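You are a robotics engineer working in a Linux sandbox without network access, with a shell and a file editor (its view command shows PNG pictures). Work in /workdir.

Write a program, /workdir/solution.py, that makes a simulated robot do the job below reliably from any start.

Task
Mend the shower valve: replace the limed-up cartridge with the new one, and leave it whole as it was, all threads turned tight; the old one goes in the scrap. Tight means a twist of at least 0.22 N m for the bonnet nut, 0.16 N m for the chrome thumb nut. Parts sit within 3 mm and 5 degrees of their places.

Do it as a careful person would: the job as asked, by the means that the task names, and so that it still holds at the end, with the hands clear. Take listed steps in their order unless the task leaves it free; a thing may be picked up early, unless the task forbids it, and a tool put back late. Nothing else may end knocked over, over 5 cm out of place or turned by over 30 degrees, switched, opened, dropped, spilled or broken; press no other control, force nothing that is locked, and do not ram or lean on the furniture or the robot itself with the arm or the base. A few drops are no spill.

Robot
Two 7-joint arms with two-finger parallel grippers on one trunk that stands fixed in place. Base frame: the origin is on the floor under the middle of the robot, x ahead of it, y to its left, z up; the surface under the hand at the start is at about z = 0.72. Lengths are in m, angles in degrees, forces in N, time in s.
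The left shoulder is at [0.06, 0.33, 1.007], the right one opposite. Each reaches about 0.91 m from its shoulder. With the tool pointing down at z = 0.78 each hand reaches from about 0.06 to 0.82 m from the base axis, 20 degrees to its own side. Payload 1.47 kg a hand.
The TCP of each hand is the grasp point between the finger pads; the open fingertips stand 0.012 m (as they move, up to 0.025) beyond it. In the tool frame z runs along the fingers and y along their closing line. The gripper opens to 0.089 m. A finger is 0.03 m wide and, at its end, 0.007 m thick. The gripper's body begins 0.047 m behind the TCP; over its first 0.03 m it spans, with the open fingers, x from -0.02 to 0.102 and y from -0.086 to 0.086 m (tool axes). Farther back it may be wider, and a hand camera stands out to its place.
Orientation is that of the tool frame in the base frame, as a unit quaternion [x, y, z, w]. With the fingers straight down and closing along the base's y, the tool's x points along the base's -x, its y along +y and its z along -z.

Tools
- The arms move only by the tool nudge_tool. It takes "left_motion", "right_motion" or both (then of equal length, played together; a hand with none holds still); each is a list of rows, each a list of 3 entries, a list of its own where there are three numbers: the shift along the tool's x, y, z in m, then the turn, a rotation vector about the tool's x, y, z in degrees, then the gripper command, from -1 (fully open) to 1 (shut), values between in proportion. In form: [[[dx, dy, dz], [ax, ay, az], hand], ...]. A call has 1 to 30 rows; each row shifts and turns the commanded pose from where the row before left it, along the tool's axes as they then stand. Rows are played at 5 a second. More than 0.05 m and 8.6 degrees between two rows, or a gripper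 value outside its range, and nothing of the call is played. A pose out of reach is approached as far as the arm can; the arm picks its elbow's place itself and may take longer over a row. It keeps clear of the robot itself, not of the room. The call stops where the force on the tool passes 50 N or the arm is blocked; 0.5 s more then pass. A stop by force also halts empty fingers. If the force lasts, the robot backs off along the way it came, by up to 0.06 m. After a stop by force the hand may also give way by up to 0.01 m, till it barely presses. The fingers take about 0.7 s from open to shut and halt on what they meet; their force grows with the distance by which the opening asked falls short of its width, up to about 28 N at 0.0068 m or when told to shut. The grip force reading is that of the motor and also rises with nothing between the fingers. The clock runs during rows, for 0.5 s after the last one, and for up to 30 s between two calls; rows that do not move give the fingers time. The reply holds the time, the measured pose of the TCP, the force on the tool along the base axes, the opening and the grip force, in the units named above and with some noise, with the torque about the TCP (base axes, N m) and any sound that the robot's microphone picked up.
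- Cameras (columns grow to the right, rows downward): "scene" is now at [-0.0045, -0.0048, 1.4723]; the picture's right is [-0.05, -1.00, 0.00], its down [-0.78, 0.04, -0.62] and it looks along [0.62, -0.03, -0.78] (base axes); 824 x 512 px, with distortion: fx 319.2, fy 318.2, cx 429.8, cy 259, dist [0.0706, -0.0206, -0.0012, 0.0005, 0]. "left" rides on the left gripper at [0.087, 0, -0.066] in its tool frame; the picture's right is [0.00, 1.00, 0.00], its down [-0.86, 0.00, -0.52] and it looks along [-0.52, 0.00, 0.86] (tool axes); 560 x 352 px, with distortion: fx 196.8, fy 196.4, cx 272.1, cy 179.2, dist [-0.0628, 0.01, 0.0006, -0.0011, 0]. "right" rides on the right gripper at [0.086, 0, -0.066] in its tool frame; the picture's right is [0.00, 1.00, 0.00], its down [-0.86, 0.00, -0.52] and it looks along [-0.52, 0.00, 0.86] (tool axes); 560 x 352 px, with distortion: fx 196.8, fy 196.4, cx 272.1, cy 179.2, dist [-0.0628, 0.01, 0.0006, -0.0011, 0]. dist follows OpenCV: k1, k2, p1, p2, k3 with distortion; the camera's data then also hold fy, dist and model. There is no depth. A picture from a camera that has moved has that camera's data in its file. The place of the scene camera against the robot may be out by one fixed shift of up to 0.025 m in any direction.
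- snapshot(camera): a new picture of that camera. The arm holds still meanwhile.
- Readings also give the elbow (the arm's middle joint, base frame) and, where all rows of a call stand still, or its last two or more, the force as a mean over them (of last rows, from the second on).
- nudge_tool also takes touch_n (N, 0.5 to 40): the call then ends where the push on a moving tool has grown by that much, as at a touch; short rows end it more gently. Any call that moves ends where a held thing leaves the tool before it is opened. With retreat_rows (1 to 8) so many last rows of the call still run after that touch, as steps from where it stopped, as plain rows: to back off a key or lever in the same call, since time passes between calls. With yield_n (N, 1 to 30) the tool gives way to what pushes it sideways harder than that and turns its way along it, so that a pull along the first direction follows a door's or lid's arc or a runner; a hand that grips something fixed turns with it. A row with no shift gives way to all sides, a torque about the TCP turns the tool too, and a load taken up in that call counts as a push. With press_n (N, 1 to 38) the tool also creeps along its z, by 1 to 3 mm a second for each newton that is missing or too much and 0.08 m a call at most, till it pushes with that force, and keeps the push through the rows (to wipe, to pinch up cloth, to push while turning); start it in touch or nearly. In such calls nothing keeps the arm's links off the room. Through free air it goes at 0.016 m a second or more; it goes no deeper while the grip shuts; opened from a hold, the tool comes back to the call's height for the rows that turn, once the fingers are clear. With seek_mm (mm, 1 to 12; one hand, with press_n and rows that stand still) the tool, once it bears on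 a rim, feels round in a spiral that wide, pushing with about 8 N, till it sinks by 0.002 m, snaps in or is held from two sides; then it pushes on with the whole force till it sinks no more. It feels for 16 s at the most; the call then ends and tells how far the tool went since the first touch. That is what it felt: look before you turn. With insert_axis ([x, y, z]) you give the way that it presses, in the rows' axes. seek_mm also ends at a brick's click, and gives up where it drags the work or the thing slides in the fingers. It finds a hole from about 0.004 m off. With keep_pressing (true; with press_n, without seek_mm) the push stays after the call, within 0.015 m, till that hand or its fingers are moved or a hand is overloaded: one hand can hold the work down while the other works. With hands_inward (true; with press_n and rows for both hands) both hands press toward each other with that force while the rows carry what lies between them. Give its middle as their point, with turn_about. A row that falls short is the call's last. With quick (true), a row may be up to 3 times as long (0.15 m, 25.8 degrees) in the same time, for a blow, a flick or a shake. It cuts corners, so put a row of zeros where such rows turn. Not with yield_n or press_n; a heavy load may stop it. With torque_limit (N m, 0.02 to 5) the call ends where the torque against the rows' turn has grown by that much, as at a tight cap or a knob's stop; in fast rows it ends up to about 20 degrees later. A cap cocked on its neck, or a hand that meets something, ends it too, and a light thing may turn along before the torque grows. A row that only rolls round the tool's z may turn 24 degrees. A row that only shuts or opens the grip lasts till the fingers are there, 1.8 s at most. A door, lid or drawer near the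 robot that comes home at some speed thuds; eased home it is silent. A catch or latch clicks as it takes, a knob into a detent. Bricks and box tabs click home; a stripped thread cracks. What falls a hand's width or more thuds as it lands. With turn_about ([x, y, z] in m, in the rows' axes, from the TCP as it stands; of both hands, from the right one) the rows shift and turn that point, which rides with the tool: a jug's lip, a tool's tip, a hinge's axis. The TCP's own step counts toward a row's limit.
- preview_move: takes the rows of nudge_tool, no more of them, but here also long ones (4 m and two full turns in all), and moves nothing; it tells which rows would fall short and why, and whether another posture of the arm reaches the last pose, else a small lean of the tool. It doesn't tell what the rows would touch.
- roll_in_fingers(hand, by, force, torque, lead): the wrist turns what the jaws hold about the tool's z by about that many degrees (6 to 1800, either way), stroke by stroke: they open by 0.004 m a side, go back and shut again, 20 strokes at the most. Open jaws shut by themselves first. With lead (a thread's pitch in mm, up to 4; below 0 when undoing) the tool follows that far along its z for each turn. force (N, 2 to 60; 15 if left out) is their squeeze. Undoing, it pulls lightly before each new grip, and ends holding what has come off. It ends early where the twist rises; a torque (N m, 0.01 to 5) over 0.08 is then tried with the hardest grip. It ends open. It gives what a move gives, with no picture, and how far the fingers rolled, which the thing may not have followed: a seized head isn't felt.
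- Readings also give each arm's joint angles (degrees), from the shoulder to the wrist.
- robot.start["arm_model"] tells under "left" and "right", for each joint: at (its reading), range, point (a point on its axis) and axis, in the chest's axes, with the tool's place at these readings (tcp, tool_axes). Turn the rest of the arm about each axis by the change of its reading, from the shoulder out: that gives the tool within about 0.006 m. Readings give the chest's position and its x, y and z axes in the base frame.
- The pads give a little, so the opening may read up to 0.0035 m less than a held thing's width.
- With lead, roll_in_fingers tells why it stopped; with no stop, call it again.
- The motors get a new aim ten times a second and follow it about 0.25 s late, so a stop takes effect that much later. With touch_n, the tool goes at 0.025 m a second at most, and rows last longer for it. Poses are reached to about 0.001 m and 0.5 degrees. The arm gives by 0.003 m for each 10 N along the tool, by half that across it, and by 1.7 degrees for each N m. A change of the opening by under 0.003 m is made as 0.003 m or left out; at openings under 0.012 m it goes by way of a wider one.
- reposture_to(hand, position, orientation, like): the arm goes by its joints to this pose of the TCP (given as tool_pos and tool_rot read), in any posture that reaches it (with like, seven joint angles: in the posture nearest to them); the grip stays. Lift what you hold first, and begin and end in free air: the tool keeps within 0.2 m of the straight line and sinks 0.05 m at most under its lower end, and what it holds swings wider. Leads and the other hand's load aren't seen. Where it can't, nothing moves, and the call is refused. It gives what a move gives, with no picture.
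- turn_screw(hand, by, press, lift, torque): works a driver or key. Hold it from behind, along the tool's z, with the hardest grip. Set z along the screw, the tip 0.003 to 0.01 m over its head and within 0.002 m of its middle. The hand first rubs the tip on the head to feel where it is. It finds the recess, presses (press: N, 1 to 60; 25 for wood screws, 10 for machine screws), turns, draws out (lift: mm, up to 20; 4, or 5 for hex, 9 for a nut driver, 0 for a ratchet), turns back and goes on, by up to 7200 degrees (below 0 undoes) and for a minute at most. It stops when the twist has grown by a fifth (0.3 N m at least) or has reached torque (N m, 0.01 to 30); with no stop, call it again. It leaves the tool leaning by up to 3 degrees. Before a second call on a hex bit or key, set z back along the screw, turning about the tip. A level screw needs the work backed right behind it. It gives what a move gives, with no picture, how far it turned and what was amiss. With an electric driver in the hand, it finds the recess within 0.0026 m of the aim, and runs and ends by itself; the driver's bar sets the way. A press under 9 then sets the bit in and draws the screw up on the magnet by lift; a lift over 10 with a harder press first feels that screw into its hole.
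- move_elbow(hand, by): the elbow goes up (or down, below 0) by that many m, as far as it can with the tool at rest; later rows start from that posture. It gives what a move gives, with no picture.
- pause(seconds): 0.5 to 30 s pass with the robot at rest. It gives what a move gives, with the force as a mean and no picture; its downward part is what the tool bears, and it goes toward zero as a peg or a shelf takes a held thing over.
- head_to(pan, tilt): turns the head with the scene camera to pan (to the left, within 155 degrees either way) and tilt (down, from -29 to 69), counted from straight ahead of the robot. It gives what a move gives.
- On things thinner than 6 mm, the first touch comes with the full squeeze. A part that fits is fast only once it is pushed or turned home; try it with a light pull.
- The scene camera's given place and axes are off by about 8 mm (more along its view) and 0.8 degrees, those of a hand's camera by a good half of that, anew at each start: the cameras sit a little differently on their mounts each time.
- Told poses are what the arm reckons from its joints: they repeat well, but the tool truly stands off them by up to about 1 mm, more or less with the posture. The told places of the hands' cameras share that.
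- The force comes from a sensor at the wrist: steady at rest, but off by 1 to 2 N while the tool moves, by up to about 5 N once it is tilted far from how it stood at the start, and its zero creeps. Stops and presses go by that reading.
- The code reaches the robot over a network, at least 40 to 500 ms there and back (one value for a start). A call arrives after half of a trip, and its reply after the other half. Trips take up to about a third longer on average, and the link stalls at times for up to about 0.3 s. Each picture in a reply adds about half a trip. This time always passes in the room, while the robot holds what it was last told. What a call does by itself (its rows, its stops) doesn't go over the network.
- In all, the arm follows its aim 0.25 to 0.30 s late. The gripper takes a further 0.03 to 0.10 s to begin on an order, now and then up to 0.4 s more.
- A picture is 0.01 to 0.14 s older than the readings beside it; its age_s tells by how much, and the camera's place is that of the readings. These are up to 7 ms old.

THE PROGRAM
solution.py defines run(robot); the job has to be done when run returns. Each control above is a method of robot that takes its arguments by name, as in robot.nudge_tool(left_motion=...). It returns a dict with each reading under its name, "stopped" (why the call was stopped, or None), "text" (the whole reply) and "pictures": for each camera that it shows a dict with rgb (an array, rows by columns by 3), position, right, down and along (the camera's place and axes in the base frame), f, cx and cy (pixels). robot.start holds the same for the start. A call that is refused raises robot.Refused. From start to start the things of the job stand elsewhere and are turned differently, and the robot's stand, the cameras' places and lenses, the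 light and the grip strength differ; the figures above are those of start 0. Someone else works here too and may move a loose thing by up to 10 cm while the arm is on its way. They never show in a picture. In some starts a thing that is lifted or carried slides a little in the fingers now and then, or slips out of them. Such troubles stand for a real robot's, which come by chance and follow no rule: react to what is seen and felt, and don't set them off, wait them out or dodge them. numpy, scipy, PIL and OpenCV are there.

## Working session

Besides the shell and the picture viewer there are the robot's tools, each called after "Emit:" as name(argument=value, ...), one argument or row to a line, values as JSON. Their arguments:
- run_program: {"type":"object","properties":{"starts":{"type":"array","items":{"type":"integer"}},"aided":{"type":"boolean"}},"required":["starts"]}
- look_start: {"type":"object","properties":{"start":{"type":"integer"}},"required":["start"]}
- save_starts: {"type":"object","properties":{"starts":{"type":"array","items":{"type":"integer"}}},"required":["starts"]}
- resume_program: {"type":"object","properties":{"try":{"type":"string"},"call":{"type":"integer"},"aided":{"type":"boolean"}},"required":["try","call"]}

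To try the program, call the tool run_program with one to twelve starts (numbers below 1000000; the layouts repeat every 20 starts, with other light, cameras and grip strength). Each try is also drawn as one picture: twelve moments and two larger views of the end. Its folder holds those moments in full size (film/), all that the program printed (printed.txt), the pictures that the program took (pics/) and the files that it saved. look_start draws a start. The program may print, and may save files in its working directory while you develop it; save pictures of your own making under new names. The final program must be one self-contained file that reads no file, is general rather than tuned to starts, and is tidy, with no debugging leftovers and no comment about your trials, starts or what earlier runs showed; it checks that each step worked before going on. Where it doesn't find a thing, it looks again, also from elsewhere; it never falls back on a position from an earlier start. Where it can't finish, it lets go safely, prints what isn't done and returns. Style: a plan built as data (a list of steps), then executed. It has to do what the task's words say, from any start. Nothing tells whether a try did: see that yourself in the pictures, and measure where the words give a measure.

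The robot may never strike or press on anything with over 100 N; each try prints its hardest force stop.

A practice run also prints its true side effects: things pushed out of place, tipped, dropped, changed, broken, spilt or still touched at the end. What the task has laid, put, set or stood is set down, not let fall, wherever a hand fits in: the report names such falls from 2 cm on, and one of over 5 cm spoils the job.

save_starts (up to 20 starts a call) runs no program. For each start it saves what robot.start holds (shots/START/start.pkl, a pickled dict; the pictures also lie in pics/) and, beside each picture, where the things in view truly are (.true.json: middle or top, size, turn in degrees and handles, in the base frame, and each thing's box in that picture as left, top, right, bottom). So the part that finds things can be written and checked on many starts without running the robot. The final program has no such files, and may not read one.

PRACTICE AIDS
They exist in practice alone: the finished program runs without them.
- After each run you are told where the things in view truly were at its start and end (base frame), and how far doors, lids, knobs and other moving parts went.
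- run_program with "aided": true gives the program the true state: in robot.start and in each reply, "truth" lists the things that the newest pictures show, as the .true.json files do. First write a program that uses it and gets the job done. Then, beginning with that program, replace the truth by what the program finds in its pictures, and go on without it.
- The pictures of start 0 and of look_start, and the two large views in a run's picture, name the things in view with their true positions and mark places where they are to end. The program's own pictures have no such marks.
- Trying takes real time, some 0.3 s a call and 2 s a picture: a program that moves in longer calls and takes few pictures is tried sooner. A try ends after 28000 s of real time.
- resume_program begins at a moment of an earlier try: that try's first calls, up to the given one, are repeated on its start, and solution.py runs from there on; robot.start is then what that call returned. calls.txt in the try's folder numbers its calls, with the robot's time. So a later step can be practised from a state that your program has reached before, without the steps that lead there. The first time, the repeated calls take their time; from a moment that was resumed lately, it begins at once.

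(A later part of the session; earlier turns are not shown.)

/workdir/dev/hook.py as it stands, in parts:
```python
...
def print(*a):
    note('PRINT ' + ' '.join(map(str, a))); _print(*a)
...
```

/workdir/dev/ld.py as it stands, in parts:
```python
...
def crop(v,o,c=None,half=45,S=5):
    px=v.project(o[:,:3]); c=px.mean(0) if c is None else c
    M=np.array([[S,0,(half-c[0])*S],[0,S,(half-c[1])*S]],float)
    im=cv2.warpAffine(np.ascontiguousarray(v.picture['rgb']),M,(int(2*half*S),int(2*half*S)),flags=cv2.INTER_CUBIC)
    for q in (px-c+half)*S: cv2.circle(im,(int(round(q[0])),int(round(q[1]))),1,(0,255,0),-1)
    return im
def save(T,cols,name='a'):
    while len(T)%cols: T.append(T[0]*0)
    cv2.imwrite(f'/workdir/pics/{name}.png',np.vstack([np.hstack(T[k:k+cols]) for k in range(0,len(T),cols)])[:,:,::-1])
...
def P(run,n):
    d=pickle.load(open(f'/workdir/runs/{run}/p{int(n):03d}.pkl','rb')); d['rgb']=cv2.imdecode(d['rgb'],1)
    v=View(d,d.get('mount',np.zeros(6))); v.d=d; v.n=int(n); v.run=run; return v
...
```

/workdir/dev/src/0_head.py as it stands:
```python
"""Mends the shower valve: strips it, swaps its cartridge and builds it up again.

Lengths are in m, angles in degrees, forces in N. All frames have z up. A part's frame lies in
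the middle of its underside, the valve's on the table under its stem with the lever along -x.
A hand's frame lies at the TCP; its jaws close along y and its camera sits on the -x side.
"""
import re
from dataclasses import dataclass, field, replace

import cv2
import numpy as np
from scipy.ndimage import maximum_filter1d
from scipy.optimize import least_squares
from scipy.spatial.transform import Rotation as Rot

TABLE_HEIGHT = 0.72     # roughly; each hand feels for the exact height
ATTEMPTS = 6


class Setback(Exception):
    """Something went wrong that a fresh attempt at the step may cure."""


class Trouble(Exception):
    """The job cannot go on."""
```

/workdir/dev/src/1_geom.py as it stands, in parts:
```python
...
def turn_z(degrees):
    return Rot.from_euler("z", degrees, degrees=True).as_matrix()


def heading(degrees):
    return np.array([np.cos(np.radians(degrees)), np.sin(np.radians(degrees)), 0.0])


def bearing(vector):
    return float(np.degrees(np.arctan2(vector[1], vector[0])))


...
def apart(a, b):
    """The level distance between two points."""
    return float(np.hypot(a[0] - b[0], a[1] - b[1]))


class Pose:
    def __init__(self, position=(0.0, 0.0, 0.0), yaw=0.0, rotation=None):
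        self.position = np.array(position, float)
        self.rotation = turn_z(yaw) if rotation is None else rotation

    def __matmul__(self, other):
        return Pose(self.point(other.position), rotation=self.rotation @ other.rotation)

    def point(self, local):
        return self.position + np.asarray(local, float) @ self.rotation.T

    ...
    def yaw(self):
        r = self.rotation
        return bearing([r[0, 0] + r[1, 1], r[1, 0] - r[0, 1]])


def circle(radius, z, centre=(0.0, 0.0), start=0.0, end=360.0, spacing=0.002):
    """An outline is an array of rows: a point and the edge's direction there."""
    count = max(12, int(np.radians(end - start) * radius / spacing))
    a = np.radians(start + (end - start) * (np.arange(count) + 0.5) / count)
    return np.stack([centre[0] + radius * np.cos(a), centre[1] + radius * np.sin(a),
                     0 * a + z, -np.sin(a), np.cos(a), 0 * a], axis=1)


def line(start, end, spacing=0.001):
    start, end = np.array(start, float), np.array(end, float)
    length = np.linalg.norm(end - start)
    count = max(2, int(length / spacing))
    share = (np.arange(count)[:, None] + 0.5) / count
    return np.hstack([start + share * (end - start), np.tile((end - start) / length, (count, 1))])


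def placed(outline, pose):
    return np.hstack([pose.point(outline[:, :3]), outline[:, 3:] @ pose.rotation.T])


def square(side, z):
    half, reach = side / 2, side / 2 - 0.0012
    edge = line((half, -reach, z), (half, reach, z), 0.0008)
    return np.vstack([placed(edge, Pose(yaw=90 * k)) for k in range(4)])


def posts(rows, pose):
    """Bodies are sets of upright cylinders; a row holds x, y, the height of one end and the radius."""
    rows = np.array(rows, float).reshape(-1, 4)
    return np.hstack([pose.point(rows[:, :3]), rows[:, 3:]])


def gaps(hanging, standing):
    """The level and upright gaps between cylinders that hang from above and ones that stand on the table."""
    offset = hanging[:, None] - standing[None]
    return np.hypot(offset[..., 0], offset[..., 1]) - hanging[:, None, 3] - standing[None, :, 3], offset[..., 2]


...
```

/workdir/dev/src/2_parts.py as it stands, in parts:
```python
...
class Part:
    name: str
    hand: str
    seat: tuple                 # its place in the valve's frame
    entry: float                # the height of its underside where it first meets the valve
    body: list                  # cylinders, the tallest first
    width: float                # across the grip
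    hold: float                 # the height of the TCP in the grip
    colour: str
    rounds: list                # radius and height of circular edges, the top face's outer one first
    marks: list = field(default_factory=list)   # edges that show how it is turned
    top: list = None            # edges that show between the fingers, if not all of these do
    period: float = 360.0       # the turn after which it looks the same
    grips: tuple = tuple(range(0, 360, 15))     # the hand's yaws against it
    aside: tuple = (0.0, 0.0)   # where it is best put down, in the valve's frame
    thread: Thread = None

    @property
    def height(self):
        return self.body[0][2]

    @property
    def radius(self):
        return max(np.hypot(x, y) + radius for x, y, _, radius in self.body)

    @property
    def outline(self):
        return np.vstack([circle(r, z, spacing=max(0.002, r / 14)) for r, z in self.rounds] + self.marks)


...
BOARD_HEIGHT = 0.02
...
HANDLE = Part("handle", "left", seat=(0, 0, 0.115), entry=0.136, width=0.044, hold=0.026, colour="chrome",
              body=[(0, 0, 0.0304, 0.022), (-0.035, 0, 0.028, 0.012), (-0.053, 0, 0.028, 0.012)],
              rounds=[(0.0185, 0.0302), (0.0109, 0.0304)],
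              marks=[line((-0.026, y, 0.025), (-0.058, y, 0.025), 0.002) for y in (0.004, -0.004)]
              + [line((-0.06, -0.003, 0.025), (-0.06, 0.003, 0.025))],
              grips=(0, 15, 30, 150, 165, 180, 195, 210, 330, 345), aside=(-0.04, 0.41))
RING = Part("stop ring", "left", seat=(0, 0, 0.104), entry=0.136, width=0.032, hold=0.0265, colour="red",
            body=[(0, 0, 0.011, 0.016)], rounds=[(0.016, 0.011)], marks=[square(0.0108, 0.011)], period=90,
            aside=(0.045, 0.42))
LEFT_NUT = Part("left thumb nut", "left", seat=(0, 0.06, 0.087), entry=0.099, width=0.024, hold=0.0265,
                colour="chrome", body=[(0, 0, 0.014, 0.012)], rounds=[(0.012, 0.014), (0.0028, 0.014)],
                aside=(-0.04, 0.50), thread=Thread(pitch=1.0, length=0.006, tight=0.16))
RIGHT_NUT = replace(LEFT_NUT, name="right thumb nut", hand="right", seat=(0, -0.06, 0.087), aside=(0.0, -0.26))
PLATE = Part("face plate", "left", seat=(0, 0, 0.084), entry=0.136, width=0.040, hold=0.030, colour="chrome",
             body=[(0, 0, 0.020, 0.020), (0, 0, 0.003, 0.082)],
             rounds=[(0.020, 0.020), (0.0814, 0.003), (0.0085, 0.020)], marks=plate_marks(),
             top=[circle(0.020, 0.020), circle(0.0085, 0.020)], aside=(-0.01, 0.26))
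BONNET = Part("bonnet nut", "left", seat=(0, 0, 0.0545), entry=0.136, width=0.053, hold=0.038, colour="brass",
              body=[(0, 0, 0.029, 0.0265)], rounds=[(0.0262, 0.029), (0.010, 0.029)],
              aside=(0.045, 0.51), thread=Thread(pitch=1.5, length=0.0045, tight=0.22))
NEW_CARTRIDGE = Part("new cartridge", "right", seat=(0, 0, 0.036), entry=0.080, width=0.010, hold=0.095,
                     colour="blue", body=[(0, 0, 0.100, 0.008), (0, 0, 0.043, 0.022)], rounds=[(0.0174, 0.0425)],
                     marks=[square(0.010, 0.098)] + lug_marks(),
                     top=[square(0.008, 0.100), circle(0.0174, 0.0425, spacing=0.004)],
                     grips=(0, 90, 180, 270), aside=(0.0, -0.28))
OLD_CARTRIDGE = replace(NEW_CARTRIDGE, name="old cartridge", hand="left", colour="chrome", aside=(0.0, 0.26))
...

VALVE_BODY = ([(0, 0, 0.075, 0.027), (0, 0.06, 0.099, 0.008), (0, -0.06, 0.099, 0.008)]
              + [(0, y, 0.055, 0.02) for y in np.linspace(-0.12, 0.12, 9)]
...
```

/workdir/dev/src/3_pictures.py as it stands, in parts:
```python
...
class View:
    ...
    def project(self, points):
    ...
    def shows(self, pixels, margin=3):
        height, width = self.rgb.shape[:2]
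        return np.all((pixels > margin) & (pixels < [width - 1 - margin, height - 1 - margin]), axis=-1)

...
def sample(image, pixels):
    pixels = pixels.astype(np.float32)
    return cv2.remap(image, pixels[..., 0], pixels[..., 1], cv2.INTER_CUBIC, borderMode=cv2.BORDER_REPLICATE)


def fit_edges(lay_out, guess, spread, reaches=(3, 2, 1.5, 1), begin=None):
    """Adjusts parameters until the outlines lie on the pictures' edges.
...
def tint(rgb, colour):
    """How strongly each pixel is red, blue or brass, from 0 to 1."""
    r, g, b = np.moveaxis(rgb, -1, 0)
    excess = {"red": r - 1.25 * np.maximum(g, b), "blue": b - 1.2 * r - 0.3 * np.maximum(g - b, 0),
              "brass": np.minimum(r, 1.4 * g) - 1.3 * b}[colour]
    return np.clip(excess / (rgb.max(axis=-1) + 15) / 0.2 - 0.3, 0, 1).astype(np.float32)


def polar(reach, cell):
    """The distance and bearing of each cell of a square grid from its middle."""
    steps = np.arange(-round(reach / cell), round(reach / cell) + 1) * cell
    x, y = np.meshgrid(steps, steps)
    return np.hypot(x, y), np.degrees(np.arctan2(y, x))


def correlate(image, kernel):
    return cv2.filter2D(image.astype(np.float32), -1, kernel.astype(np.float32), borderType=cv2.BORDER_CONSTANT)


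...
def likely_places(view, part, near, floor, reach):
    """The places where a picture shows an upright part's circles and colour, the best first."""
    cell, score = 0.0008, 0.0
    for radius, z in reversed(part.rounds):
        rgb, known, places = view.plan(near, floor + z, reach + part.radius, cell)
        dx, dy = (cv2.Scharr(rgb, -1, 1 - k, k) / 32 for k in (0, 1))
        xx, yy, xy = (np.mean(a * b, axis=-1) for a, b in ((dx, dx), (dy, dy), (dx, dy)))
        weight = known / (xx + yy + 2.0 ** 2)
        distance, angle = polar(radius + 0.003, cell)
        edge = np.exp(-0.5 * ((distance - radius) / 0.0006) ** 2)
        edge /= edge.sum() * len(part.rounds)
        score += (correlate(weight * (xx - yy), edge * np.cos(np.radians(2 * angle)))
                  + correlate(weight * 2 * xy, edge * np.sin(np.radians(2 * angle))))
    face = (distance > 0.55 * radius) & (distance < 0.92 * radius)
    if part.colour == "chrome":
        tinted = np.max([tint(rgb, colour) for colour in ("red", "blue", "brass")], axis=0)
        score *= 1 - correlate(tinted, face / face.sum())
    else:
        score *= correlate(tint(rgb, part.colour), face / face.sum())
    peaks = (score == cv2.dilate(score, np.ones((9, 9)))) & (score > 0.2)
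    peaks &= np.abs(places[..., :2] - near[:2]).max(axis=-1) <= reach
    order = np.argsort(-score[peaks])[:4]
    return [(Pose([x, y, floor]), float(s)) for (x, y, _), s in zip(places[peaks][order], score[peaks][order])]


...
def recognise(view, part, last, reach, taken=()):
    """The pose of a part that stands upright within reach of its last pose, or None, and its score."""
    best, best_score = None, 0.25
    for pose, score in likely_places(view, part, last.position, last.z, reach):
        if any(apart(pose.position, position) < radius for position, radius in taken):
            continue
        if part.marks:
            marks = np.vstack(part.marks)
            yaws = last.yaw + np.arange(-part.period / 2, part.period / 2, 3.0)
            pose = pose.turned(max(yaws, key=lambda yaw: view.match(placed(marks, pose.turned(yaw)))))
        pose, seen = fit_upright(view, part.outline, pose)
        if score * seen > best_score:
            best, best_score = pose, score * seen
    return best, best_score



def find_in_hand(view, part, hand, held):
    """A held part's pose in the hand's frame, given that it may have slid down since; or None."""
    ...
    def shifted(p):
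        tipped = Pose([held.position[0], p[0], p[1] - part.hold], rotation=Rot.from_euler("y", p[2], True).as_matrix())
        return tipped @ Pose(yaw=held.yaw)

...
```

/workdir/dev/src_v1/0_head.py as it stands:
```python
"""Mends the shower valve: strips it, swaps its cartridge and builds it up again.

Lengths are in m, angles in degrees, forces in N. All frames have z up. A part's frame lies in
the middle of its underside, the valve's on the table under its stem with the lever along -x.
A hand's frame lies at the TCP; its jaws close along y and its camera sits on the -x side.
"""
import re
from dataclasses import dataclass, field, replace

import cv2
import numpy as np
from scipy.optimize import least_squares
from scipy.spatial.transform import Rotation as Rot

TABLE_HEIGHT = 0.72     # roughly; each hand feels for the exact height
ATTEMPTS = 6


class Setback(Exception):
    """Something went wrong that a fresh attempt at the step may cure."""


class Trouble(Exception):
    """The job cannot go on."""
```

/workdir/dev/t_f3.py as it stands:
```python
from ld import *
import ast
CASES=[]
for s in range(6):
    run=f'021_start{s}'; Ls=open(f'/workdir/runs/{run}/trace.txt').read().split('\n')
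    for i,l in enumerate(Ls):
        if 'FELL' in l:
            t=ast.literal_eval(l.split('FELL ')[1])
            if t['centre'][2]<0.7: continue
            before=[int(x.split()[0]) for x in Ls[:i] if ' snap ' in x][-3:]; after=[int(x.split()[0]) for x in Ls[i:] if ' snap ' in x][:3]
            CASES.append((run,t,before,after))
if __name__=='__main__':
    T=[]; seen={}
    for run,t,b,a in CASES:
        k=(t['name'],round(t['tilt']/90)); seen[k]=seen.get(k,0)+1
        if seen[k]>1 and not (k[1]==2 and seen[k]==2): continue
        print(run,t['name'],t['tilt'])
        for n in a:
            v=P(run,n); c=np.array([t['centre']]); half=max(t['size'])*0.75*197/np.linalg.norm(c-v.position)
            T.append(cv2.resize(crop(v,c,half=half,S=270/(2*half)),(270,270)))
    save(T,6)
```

View /workdir/pics/a.png

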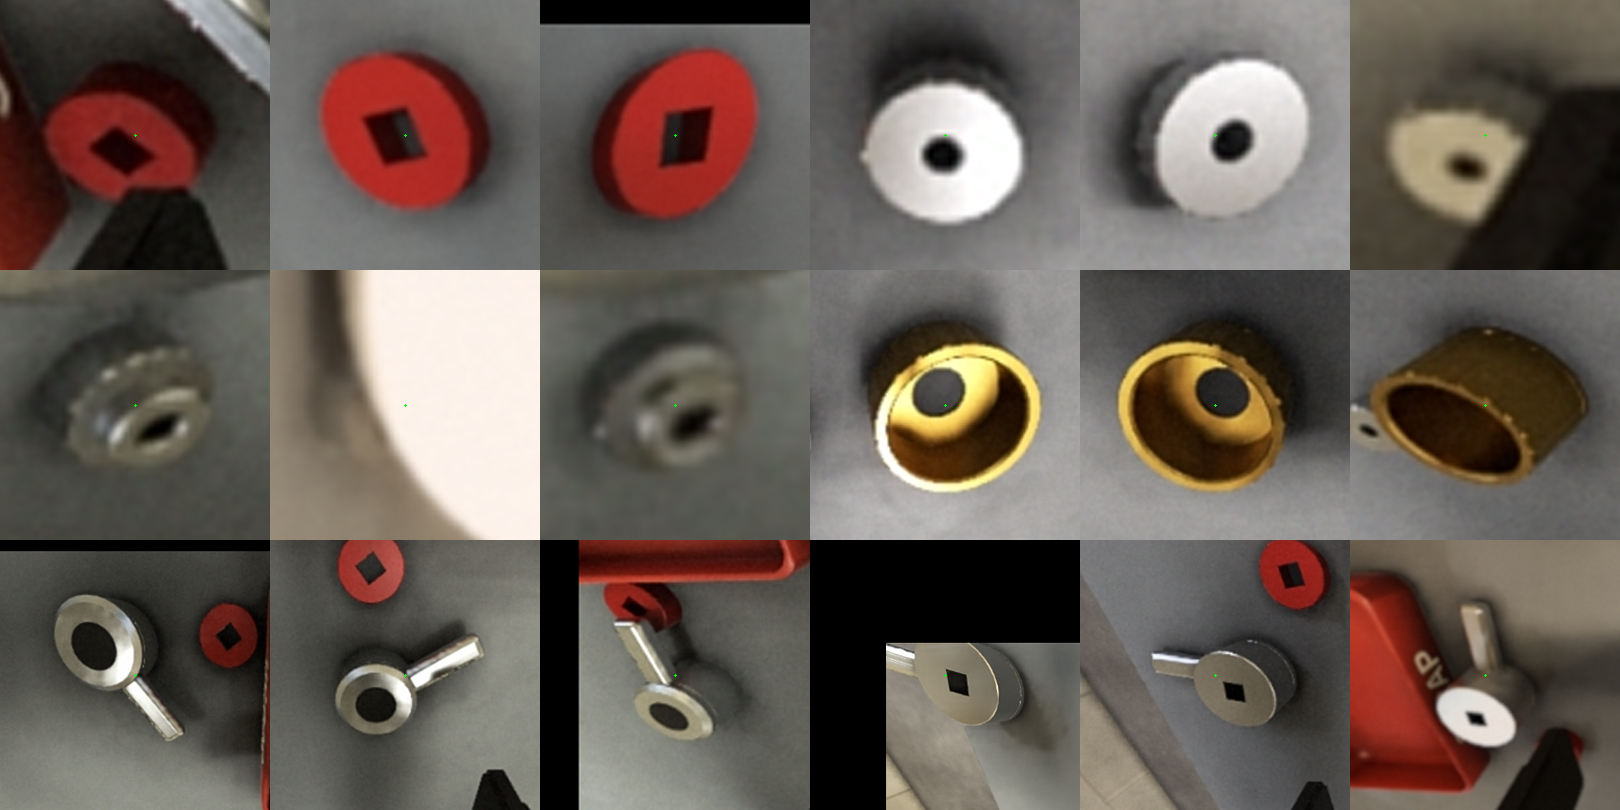

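```bash
cd /workdir/dev; cp -r src src_v2; python3 - <<'E'
p='src/1_geom.py'; s=open(p).read()
s=s.replace('''def heading(degrees):''','''def turn_y(degrees):
    return Rot.from_euler("y", degrees, degrees=True).as_matrix()


def heading(degrees):''')
s=s.replace('''class Pose:
''','''def unit(vectors):
    return vectors / (np.linalg.norm(vectors, axis=-1, keepdims=True) + 1e-12)


class Pose:
''')
s=s.replace('''        return bearing([r[0, 0] + r[1, 1], r[1, 0] - r[0, 1]])
''','''        return bearing([r[0, 0] + r[1, 1], r[1, 0] - r[0, 1]])

    @property
    def tilt(self):
        return float(np.degrees(np.arccos(np.clip(self.rotation[2, 2], -1, 1))))
''')
a=s.index('def posts('); b=s.index('def gaps(')
s=s[:a]+'''def rod(radius, bottom, top, x=0.0, y=0.0):
    """A body is a list of rods, each with two ends and a radius. This one is upright."""
    return (x, y, bottom), (x, y, top), radius


def posts(body, pose, side=1):
    """Upright cylinders round a body that stand on the table or, with side -1, hang from above.

    A row holds x, y, the height of the free end and the radius."""
    rows = []
    for *ends, radius in body:
        start, end = sorted(pose.point(ends), key=lambda point: -side * point[2])
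        level = apart(start, end)
        bulge = side * radius * level / np.linalg.norm(end - start)
        rows += [(x, y, z + bulge, radius) for x, y, z in np.linspace(start, end, int(level / radius + 1.8))]
    return np.array(rows)


'''+s[b:]
s=s.replace('''    """The level and upright gaps between cylinders that hang from above and ones that stand on the table."""''','''    """The level and upright gaps between two sets of posts."""''')
s+='''

def contours(body, rims, sights):
    """For each line of sight to a body: its rims and the sides of its rods, and how well each row shows."""
    edges = [np.broadcast_to(rims, (len(sights), *rims.shape))]
    for start, end, radius in body:
        spine = line(start, end, 0.002)
        aside = np.pad(radius * unit(np.cross(spine[0, 3:], sights)), ((0, 0), (0, 3)))[:, None]
        edges += [spine + aside, spine - aside]
    edges, sights = np.concatenate(edges, axis=1), sights[:, None]
    showing = np.linalg.norm(np.cross(edges[..., 3:], sights), axis=-1)
    for start, end, radius in body:
        span, offset = np.subtract(end, start), edges[..., :3] - start
        along, climb = offset @ unit(span), sights @ unit(span) + 1e-9
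        off_axis, drift = offset - along[..., None] * unit(span), sights - climb[..., None] * unit(span)
        enter, leave = np.sort([(0.0005 - along) / climb, (np.linalg.norm(span) - 0.0005 - along) / climb], axis=0)
        nearest = np.clip(-np.sum(off_axis * drift, axis=-1) / np.sum(drift ** 2, axis=-1), enter.clip(0), leave)
        within = np.linalg.norm(off_axis + nearest[..., None] * drift, axis=-1) < radius - 0.0005
        showing *= ~(within & (leave > 0))
    return edges, showing
'''
open(p,'w').write(s)

p='src/2_parts.py'; s=open(p).read()
s=s.replace('''    body: list                  # cylinders, the tallest first
''','''    body: list                  # rods; the first is the one to grip when it has fallen
''')
s=s.replace('''    period: float = 360.0 ''','''    lower_rounds: tuple = ()    # circular edges that show when it has fallen over
    lies: tuple = tuple((tilt, 0) for tilt in (0, 20, 45, 70, 90, 110, 135, 160, 180))  # tilt and spin at rest
    period: float = 360.0 ''')
s=s.replace('''        return self.body[0][2]
''','''        return max(end[2] for _, end, _ in self.body)
''')
s=s.replace('''        return max(np.hypot(x, y) + radius for x, y, _, radius in self.body)
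''','''        return max(np.hypot(x, y) + radius for (x, y, _), _, radius in self.body)

    @property
    def middle(self):
        return np.mean(self.body[0][:2], axis=0)

    @property
    def span(self):
        """How far it reaches from its middle."""
        return max(self.radius, self.height - self.middle[2])

    @property
    def rims(self):
        return np.vstack([circle(r, z) for r, z in (*self.rounds, *self.lower_rounds)])
''')
s=s.replace('''body=[(0, 0, 0.0304, 0.022), (-0.035, 0, 0.028, 0.012), (-0.053, 0, 0.028, 0.012)],
              rounds=[(0.0185, 0.0302), (0.0109, 0.0304)],''','''body=[rod(0.022, 0, 0.027), rod(0.0185, 0.027, 0.0304), ((-0.06, 0, 0.022), (-0.022, 0, 0.022), 0.005)],
              rounds=[(0.0185, 0.0302), (0.0109, 0.0304)], lower_rounds=((0.022, 0.027), (0.022, 0), (0.006, 0)),
              lies=((0, 0), (180, 0), (90, 74), (90, -74), *product((20, 160), (0, 90, 180, 270))),''')
s=s.replace('''            body=[(0, 0, 0.011, 0.016)], rounds=[(0.016, 0.011)], marks=[square(0.0108, 0.011)], period=90,
''','''            body=[rod(0.016, 0, 0.011)], rounds=[(0.016, 0.011)], marks=[square(0.0108, 0.011)], period=90,
            lower_rounds=((0.016, 0),), lies=tuple((tilt, 0) for tilt in (0, 20, 45, 70, 90)),
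''')
s=s.replace('''colour="chrome", body=[(0, 0, 0.014, 0.012)], rounds=[(0.012, 0.014), (0.0028, 0.014)],
''','''colour="chrome", body=[rod(0.012, 0.005, 0.014), rod(0.0078, 0, 0.005)],
                rounds=[(0.012, 0.014), (0.0028, 0.014)], lower_rounds=((0.012, 0.005), (0.0078, 0), (0.0035, 0)),
''')
s=s.replace('''             body=[(0, 0, 0.020, 0.020), (0, 0, 0.003, 0.082)],
''','''             body=[rod(0.020, 0.003, 0.020), rod(0.0814, 0, 0.003)], lies=tuple((tilt, 0) for tilt in range(0, 41, 8)),
''')
s=s.replace('''              body=[(0, 0, 0.029, 0.0265)], rounds=[(0.0262, 0.029), (0.010, 0.029)],
''','''              body=[rod(0.0262, 0, 0.029)], rounds=[(0.0262, 0.029), (0.010, 0.029)],
              lower_rounds=((0.0262, 0), (0.022, 0)),
''')
s=s.replace('''colour="blue", body=[(0, 0, 0.100, 0.008), (0, 0, 0.043, 0.022)], rounds=[(0.0174, 0.0425)],
''','''colour="blue", rounds=[(0.0174, 0.0425)], lower_rounds=((0.0174, 0), (0.006, 0.1)),
                     body=[rod(0.0174, 0, 0.0425), rod(0.007, 0.0425, 0.063), rod(0.006, 0.063, 0.1)],
                     lies=tuple((tilt, 0) for tilt in (0, 50, 65, 78, 90, 100, 110)),
''')
a=s.index('VALVE_BODY =')
s=s[:a]+'''VALVE_BODY = ([rod(0.027, 0, 0.075), rod(0.008, 0, 0.099, y=0.06), rod(0.008, 0, 0.099, y=-0.06),
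               ((0, -0.12, 0.035), (0, 0.12, 0.035), 0.018)]
              + [rod(0.035, 0, BOARD_HEIGHT, x, y) for x in (-0.028, 0.028) for y in np.linspace(-0.113, 0.113, 7)])
TRAY_SIZE = (0.11, 0.15)
TRAY_FLOOR = 0.004
TRAY_BODY = [rod(0.035, 0, 0.03, x, y) for x in (-0.028, 0.028) for y in (-0.048, 0.0, 0.048)]
'''
open(p,'w').write(s)

p='src/0_head.py'; s=open(p).read()
s=s.replace('''from dataclasses import dataclass, field, replace
''','''from dataclasses import dataclass, field, replace
from itertools import product
''')
open(p,'w').write(s)

p='src/3_pictures.py'; s=open(p).read()
s=s.replace('''    return best, best_score



def find_in_hand''','''    return best, best_score


def find_in_hand''')
s=s.replace('''rotation=Rot.from_euler("y", p[2], True).as_matrix())''','''rotation=turn_y(p[2]))''')
s+='''

def lying(part, p):
    """A part's pose from the place of its middle, its azimuth, its tilt and its spin."""
    return Pose(p[:3], rotation=turn_z(p[3]) @ turn_y(p[4]) @ turn_z(p[5])) @ Pose(-part.middle)


def edge_layers(view, blur):
    """Eight pictures that tell, from -1 to 1, how clearly an edge runs in each of eight directions."""
    dx, dy = (cv2.GaussianBlur(slope, (0, 0), blur) for slope in view.slopes)
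    xx, yy, xy = (np.mean(a * b, axis=-1) for a, b in ((dx, dx), (dy, dy), (dx, dy)))
    angles = np.arange(8)[:, None, None] * np.pi / 4
    layers = ((yy - xx) * np.cos(angles) - 2 * xy * np.sin(angles)) / (xx + yy + 4.0 / (1 + blur ** 2))
    layers[:, [0, -1]] = layers[:, :, [0, -1]] = 0
    return layers.astype(np.float32)


def scan(views, part, spot, reach, floors):
    """Tries a part in all the ways it may lie on a grid round a spot; gives the best parameters for lying().

    floors(place) lists the heights on which it may rest about there."""
    step = 0.0013 + part.span / 16
    turns = []
    for tilt, spin in part.lies:
        lever = part.span * (1.0 if part is HANDLE else abs(np.sin(np.radians(tilt))))
        turns += [(azimuth, tilt, spin) for azimuth in np.linspace(0, 360, int(1 + 4 * lever / step), endpoint=False)]
    poses = [lying(part, [0, 0, 0, *turn]) for turn in turns]
    rotations = np.array([pose.rotation for pose in poses])
    rests = np.array([(0, 0, -posts(part.body, pose, -1)[:, 2].min()) for pose in poses])
    maps = []
    for view in views:
        scale = view.picture["f"] / (view.position[2] - spot[2])
        layers, patch = edge_layers(view, 0.3 * step * scale), (int(2 * part.body[0][2] * scale),) * 2
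        maps.append((layers, cv2.blur(layers.max(axis=0), patch), cv2.blur(coloured(view.rgb, part), patch)))

    tile, found = step * np.array([(x, y, 0) for x, y in product(np.arange(-4.5, 5), repeat=2)]), []
    count = round(reach / (10 * step))
    for x, y in product(10 * step * np.arange(-count, count + 1), repeat=2):
        for floor in floors(spot + (x, y, 0)):
            centre = np.array([spot[0] + x, spot[1] + y, floor])
            pixels = [view.project(centre + tile + np.median(rests, axis=0))[None] for view in views]
            seen = [view.shows(p).all() for view, p in zip(views, pixels)]
            if sum(seen) < 2:
                continue
            busy, hue = np.mean([[sample(m, p)[0] for m in ms[1:]] for ms, p in compress(zip(maps, pixels), seen)], 0)
            worth = (busy > 0.15) & (hue > 0.25)
            if not worth.any():
                continue
            places, score = centre + tile[worth][:, None] + rests, 0.0
            for view, (layers, *_) in compress(zip(views, maps), seen):
                edges, showing = contours(part.body, part.rims, unit(view.position - centre) @ rotations)
                share = np.cumsum(showing, axis=1) / showing.sum(axis=1, keepdims=True)
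                chosen = np.argmax(share[:, None] > np.linspace(0.01, 0.99, 50)[:, None], axis=2)
                edges = np.take_along_axis(edges, chosen[..., None], axis=1)
                middles = (centre + rests)[:, None]
                points = middles + np.einsum("nij,nmj->nmi", rotations, edges[..., :3] - part.middle)
                along = view.project(points + 1e-4 * np.einsum("nij,nmj->nmi", rotations, edges[..., 3:]))
                along -= view.project(points)
                layer = np.round(np.arctan2(along[..., 1], along[..., 0]) * 8 / np.pi).astype(int) % 8
                at = view.project(places)[:, :, None] + (view.project(points) - view.project(middles)) + 0.5
                u, v = (np.clip(at[..., k], 0, layers.shape[2 - k] - 1).astype(int) for k in (0, 1))
                score += layers[layer, v, u].mean(axis=-1)
            score *= np.minimum(0.5 + hue[worth], 1)[:, None] / (sum(seen) + 0.5)
            for tilt in {tilt for tilt, _ in part.lies}:
                place, turn = np.unravel_index(np.argmax(score * [t[1] == tilt for t in turns]), score.shape)
                found.append((score[place, turn], np.array([*places[place, turn], *turns[turn]])))
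    return sorted(found, key=lambda sighting: -sighting[0])


def fit_lying(views, part, guess, spread):
    """Adjusts the parameters for lying() to the pictures; gives them and the share of the edges seen."""
    pose, outlines = lying(part, guess), []
    for view in views:
        if view.shows(view.project(guess[:3])):
            edges, showing = contours(part.body, part.rims, unit(view.position - guess[:3])[None] @ pose.rotation)
            outlines.append((view, edges[showing > 0.5]))
    return fit_edges(lambda p: [(view, placed(edges, lying(part, p))) for view, edges in outlines], guess, spread)
'''
s=s.replace('''def polar(reach, cell):''','''def coloured(rgb, part):
    """How well each pixel suits a part's colour, from 0 to 1."""
    if part.colour == "chrome":
        return 1 - np.max([tint(rgb, colour) for colour in ("red", "blue", "brass")], axis=0)
    return tint(rgb, part.colour)


def polar(reach, cell):''')
s=s.replace('''    if part.colour == "chrome":
        tinted = np.max([tint(rgb, colour) for colour in ("red", "blue", "brass")], axis=0)
        score *= 1 - correlate(tinted, face / face.sum())
    else:
        score *= correlate(tint(rgb, part.colour), face / face.sum())
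''','''    score *= correlate(coloured(rgb, part), face / face.sum())
''')
open(p,'w').write(s)
p='src/0_head.py'; s=open(p).read()
s=s.replace('import product','import compress, product'); open(p,'w').write(s)
E
cat > t_f5.py <<'E'
from t_f3 import *
from multiprocessing import Pool
BY={'shower handle':HANDLE,'stop ring':RING,'chrome thumb nut':LEFT_NUT,'face plate':PLATE,'bonnet nut':BONNET,'limed-up cartridge':OLD_CARTRIDGE,'new cartridge':NEW_CARTRIDGE}
def cen(part,p):
    return lying(part,p).point([-0.02 if part is HANDLE else 0,0,part.height/2])
def overlay(v,part,p,size=200):
    pose=lying(part,p); e,sh=contours(part.body,part.rims,unit(v.position-p[:3])[None]@pose.rotation)
    c=cen(part,p); half=max(part.span*1.2,0.02)*197/((c-v.position)@v.axes[2])
    return cv2.resize(crop(v,placed(e[sh>0.5],pose),v.project(c),half=half,S=size/(2*half)),(size,size))
def one(case):
    run,t,b,a=case; part=BY[t['name']]; c=np.array(t['centre']); out=[]
    for ns,reach in ((b,0.2),(a,0.04)):
        V=[P(run,n) for n in ns]; z=V[0].d['table']; spot=np.array([c[0],c[1],z])+(0.007,-0.011,0); t0=time.time()
        F=scan(V,part,spot,reach,lambda p:[z]); t1=time.time()-t0
        near=lambda p:np.linalg.norm(cen(part,p)-c)
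        good=[(s,p) for s,p in F if near(p)<0.015]; bad=[(s,p) for s,p in F if near(p)>0.03]
        R=[fit_lying(V,part,p,[0.003,0.003,0.001,8,8,8 if part is HANDLE else 0.01]) for s,p in F[:6]]
        p,seen=max(R,key=lambda r:r[1])
        out.append('%.0fs good %s bad %.2f | fit %.2f t%.0f d%.1f'%(t1,' '.join('%.2f/%d'%(s,p[4]) for s,p in good[:3]),bad[0][0] if bad else 0,seen,p[4],1000*near(p)))
    return '%s %-18s t%3d  %s'%(run[-1],t['name'],t['tilt'],'   ||  '.join(out)),[overlay(v,part,p) for v in V]
if __name__=='__main__':
    cv2.setNumThreads(1)
    R=Pool(os.cpu_count()).map(one,sorted(CASES,key=lambda c:c[1]['name']))
    for l,_ in R: print(l)
    save([x for _,T in R for x in T],9)
E
nproc; OMP_NUM_THREADS=1 OPENBLAS_NUM_THREADS=1 timeout 560 python3 t_f5.py
```

```text
2multiprocessing.pool.RemoteTraceback: 
"""
Traceback (most recent call last):
  File "/workdir/dev/t_f5.py", line 18, in one
    p,seen=max(R,key=lambda r:r[1])
           ~~~^^^^^^^^^^^^^^^^^^^^^
ValueError: max() iterable argument is empty
"""

The above exception was the direct cause of the following exception:

Traceback (most recent call last):
  File "/workdir/dev/t_f5.py", line 23, in <module>
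    R=Pool(os.cpu_count()).map(one,sorted(CASES,key=lambda c:c[1]['name']))
ValueError: max() iterable argument is empty
```

```bash
cd /workdir/dev; sed -i 's/seen = \[view.shows(p).all() for/seen = [view.shows(p).mean() > 0.5 for/' src/3_pictures.py; sed -i 's/p,seen=max(R,key=lambda r:r\[1\])/p,seen=max(R,key=lambda r:r[1],default=(np.array([*c,0,0,0]),0))/' t_f5.py; OMP_NUM_THREADS=1 OPENBLAS_NUM_THREADS=1 timeout 570 python3 t_f5.py
```

```text
2 bonnet nut         t180  2s good 0.55/180 0.51/160 0.49/0 bad 0.32 | fit 0.58 t158 d7.2   ||  0s good 0.23/180 0.22/160 0.21/0 bad 0.24 | fit 0.18 t45 d56.5
3 bonnet nut         t180  3s good 0.67/160 0.64/180 0.63/20 bad 0.40 | fit 0.58 t180 d2.3   ||  1s good 0.68/160 0.67/180 0.67/0 bad 0.20 | fit 0.43 t17 d5.2
0 chrome thumb nut   t180  14s good 0.49/160 0.49/20 0.47/45 bad 0.52 | fit 0.56 t159 d5.1   ||  1s good 0.71/20 0.67/0 0.65/20 bad 0.28 | fit 0.79 t174 d3.4
1 chrome thumb nut   t  0  10s good 0.76/0 0.72/20 0.65/20 bad 0.51 | fit 0.88 t12 d2.4   ||  1s good 0.81/0 0.74/20 0.68/20 bad 0.12 | fit 0.89 t6 d2.0
2 chrome thumb nut   t  0  15s good 0.55/20 0.51/20 0.50/45 bad 0.44 | fit 0.74 t19 d2.4   ||  1s good 0.72/20 0.71/0 0.66/20 bad 0.21 | fit 0.84 t6 d1.9
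2 chrome thumb nut   t180  14s good 0.76/20 0.74/0 0.67/20 bad 0.43 | fit 0.81 t13 d2.3   ||  1s good 0.64/180 0.62/20 0.59/0 bad 0.13 | fit 0.76 t174 d3.8
3 chrome thumb nut   t180  12s good 0.49/20 0.46/160 0.45/180 bad 0.49 | fit 0.56 t12 d6.9   ||  1s good 0.69/20 0.68/0 0.65/20 bad 0.13 | fit 0.75 t175 d3.5
3 chrome thumb nut   t  0  13s good 0.74/20 0.65/45 0.64/0 bad 0.46 | fit 0.80 t26 d3.9   ||  1s good 0.72/0 0.69/20 0.64/20 bad 0.11 | fit 0.86 t5 d2.5
4 chrome thumb nut   t180  12s good 0.58/180 0.56/160 0.56/0 bad 0.52 | fit 0.82 t179 d0.3   ||  1s good 0.70/0 0.66/20 0.63/180 bad 0.12 | fit 0.83 t175 d3.1
4 chrome thumb nut   t  0  8s good 0.70/20 0.66/45 0.64/0 bad 0.48 | fit 0.80 t26 d3.4   ||  1s good 0.76/0 0.71/20 0.65/20 bad 0.15 | fit 0.91 t6 d1.7
2 face plate         t 17  2s good 0.54/16 0.48/24 0.43/8 bad 0.33 | fit 0.62 t17 d1.2   ||  1s good 0.52/16 0.45/8 0.44/24 bad 0.32 | fit 0.64 t17 d0.8
3 face plate         t 15  2s good 0.44/16 0.43/8 0.42/24 bad 0.32 | fit 0.71 t16 d0.8   ||  1s good 0.49/16 0.43/8 0.38/24 bad 0.29 | fit 0.74 t16 d1.0
4 face plate         t 17  2s good 0.49/16 0.42/24 0.42/8 bad 0.35 | fit 0.69 t17 d0.9   ||  1s good 0.49/16 0.39/8 0.39/24 bad 0.30 | fit 0.66 t18 d0.3
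2 limed-up cartridge t  0  5s good 0.36/65 0.33/50 bad 0.47 | fit 0.42 t85 d31.1   ||  1s good 0.29/0 0.24/50 0.20/65 bad 0.30 | fit 0.22 t91 d115.8
3 limed-up cartridge t  0  4s good 0.21/0 bad 0.36 | fit 0.33 t97 d197.7   ||  1s good 0.17/50 bad 0.26 | fit 0.20 t106 d77.0
4 limed-up cartridge t 90  5s good 0.39/100 0.37/90 0.35/78 bad 0.33 | fit 0.60 t90 d1.6   ||  1s good 0.32/78 0.31/100 0.30/90 bad 0.29 | fit 0.29 t99 d5.2
3 new cartridge      t 89  0s good 0.50/100 0.47/110 0.43/90 bad 0.27 | fit 0.62 t85 d5.3   ||  0s good 0.39/100 0.38/110 0.35/90 bad 0.21 | fit 0.28 t108 d7.4
4 new cartridge      t 90  0s good 0.48/100 0.44/90 0.42/110 bad 0.35 | fit 0.64 t92 d1.3   ||  0s good 0.41/90 0.36/78 0.36/110 bad 0.33 | fit 0.50 t93 d1.3
0 shower handle      t 90  16s good 0.37/180 0.34/0 0.31/20 bad 0.44 | fit 0.42 t91 d232.8   ||  3s good 0.46/90 0.41/160 0.40/180 bad 0.31 | fit 0.65 t87 d9.8
1 shower handle      t180  11s good  bad 0.37 | fit 0.39 t156 d192.3   ||  3s good 0.60/180 0.52/160 0.49/0 bad 0.27 | fit 0.71 t182 d2.1
2 shower handle      t180  17s good 0.49/180 0.44/160 0.40/0 bad 0.36 | fit 0.48 t166 d4.7   ||  3s good 0.52/180 0.51/160 0.45/20 bad 0.30 | fit 0.62 t183 d5.8
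3 shower handle      t180  10s good  bad 0.41 | fit 0.63 t182 d40.7   ||  3s good 0.51/180 0.50/160 0.44/0 bad 0.34 | fit 0.67 t181 d1.1
4 shower handle      t  0  14s good 0.54/0 0.51/20 0.46/160 bad 0.38 | fit 0.64 t1 d1.9   ||  4s good 0.55/0 0.54/20 0.53/180 bad 0.30 | fit 0.71 t-3 d1.6
5 shower handle      t180  17s good 0.46/180 0.43/160 0.41/0 bad 0.35 | fit 0.72 t180 d0.8   ||  3s good 0.49/180 0.47/160 0.45/20 bad 0.26 | fit 0.73 t180 d1.4
0 stop ring          t180  1s good 0.80/0 0.78/20 0.74/20 bad 0.49 | fit 0.88 t-0 d1.2   ||  0s good 0.79/0 0.76/20 0.70/20 bad 0.00 | fit 0.62 t8 d5.2
1 stop ring          t180  1s good 0.80/0 0.78/20 0.78/0 bad 0.45 | fit 0.90 t-1 d0.4   ||  0s good 0.77/20 0.75/20 0.72/0 bad 0.00 | fit 0.73 t-6 d0.9
2 stop ring          t180  1s good 0.79/0 0.77/20 0.76/0 bad 0.48 | fit 0.94 t-1 d0.7   ||  0s good 0.77/0 0.75/20 0.72/20 bad 0.00 | fit 0.71 t-3 d0.4
3 stop ring          t180  1s good 0.76/20 0.76/0 0.74/0 bad 0.55 | fit 0.81 t1 d1.2   ||  0s good 0.76/20 0.75/0 0.74/20 bad 0.48 | fit 0.82 t-1 d1.1
4 stop ring          t180  1s good 0.72/0 0.68/20 0.62/20 bad 0.47 | fit 0.91 t1 d1.0   ||  0s good 0.74/0 0.69/20 0.63/20 bad 0.33 | fit 0.71 t-6 d0.6
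5 stop ring          t180  1s good 0.79/0 0.77/20 0.77/0 bad 0.48 | fit 0.91 t-0 d0.9   ||  0s good 0.77/0 0.74/20 0.72/20 bad 0.00 | fit 0.80 t-0 d1.0
```

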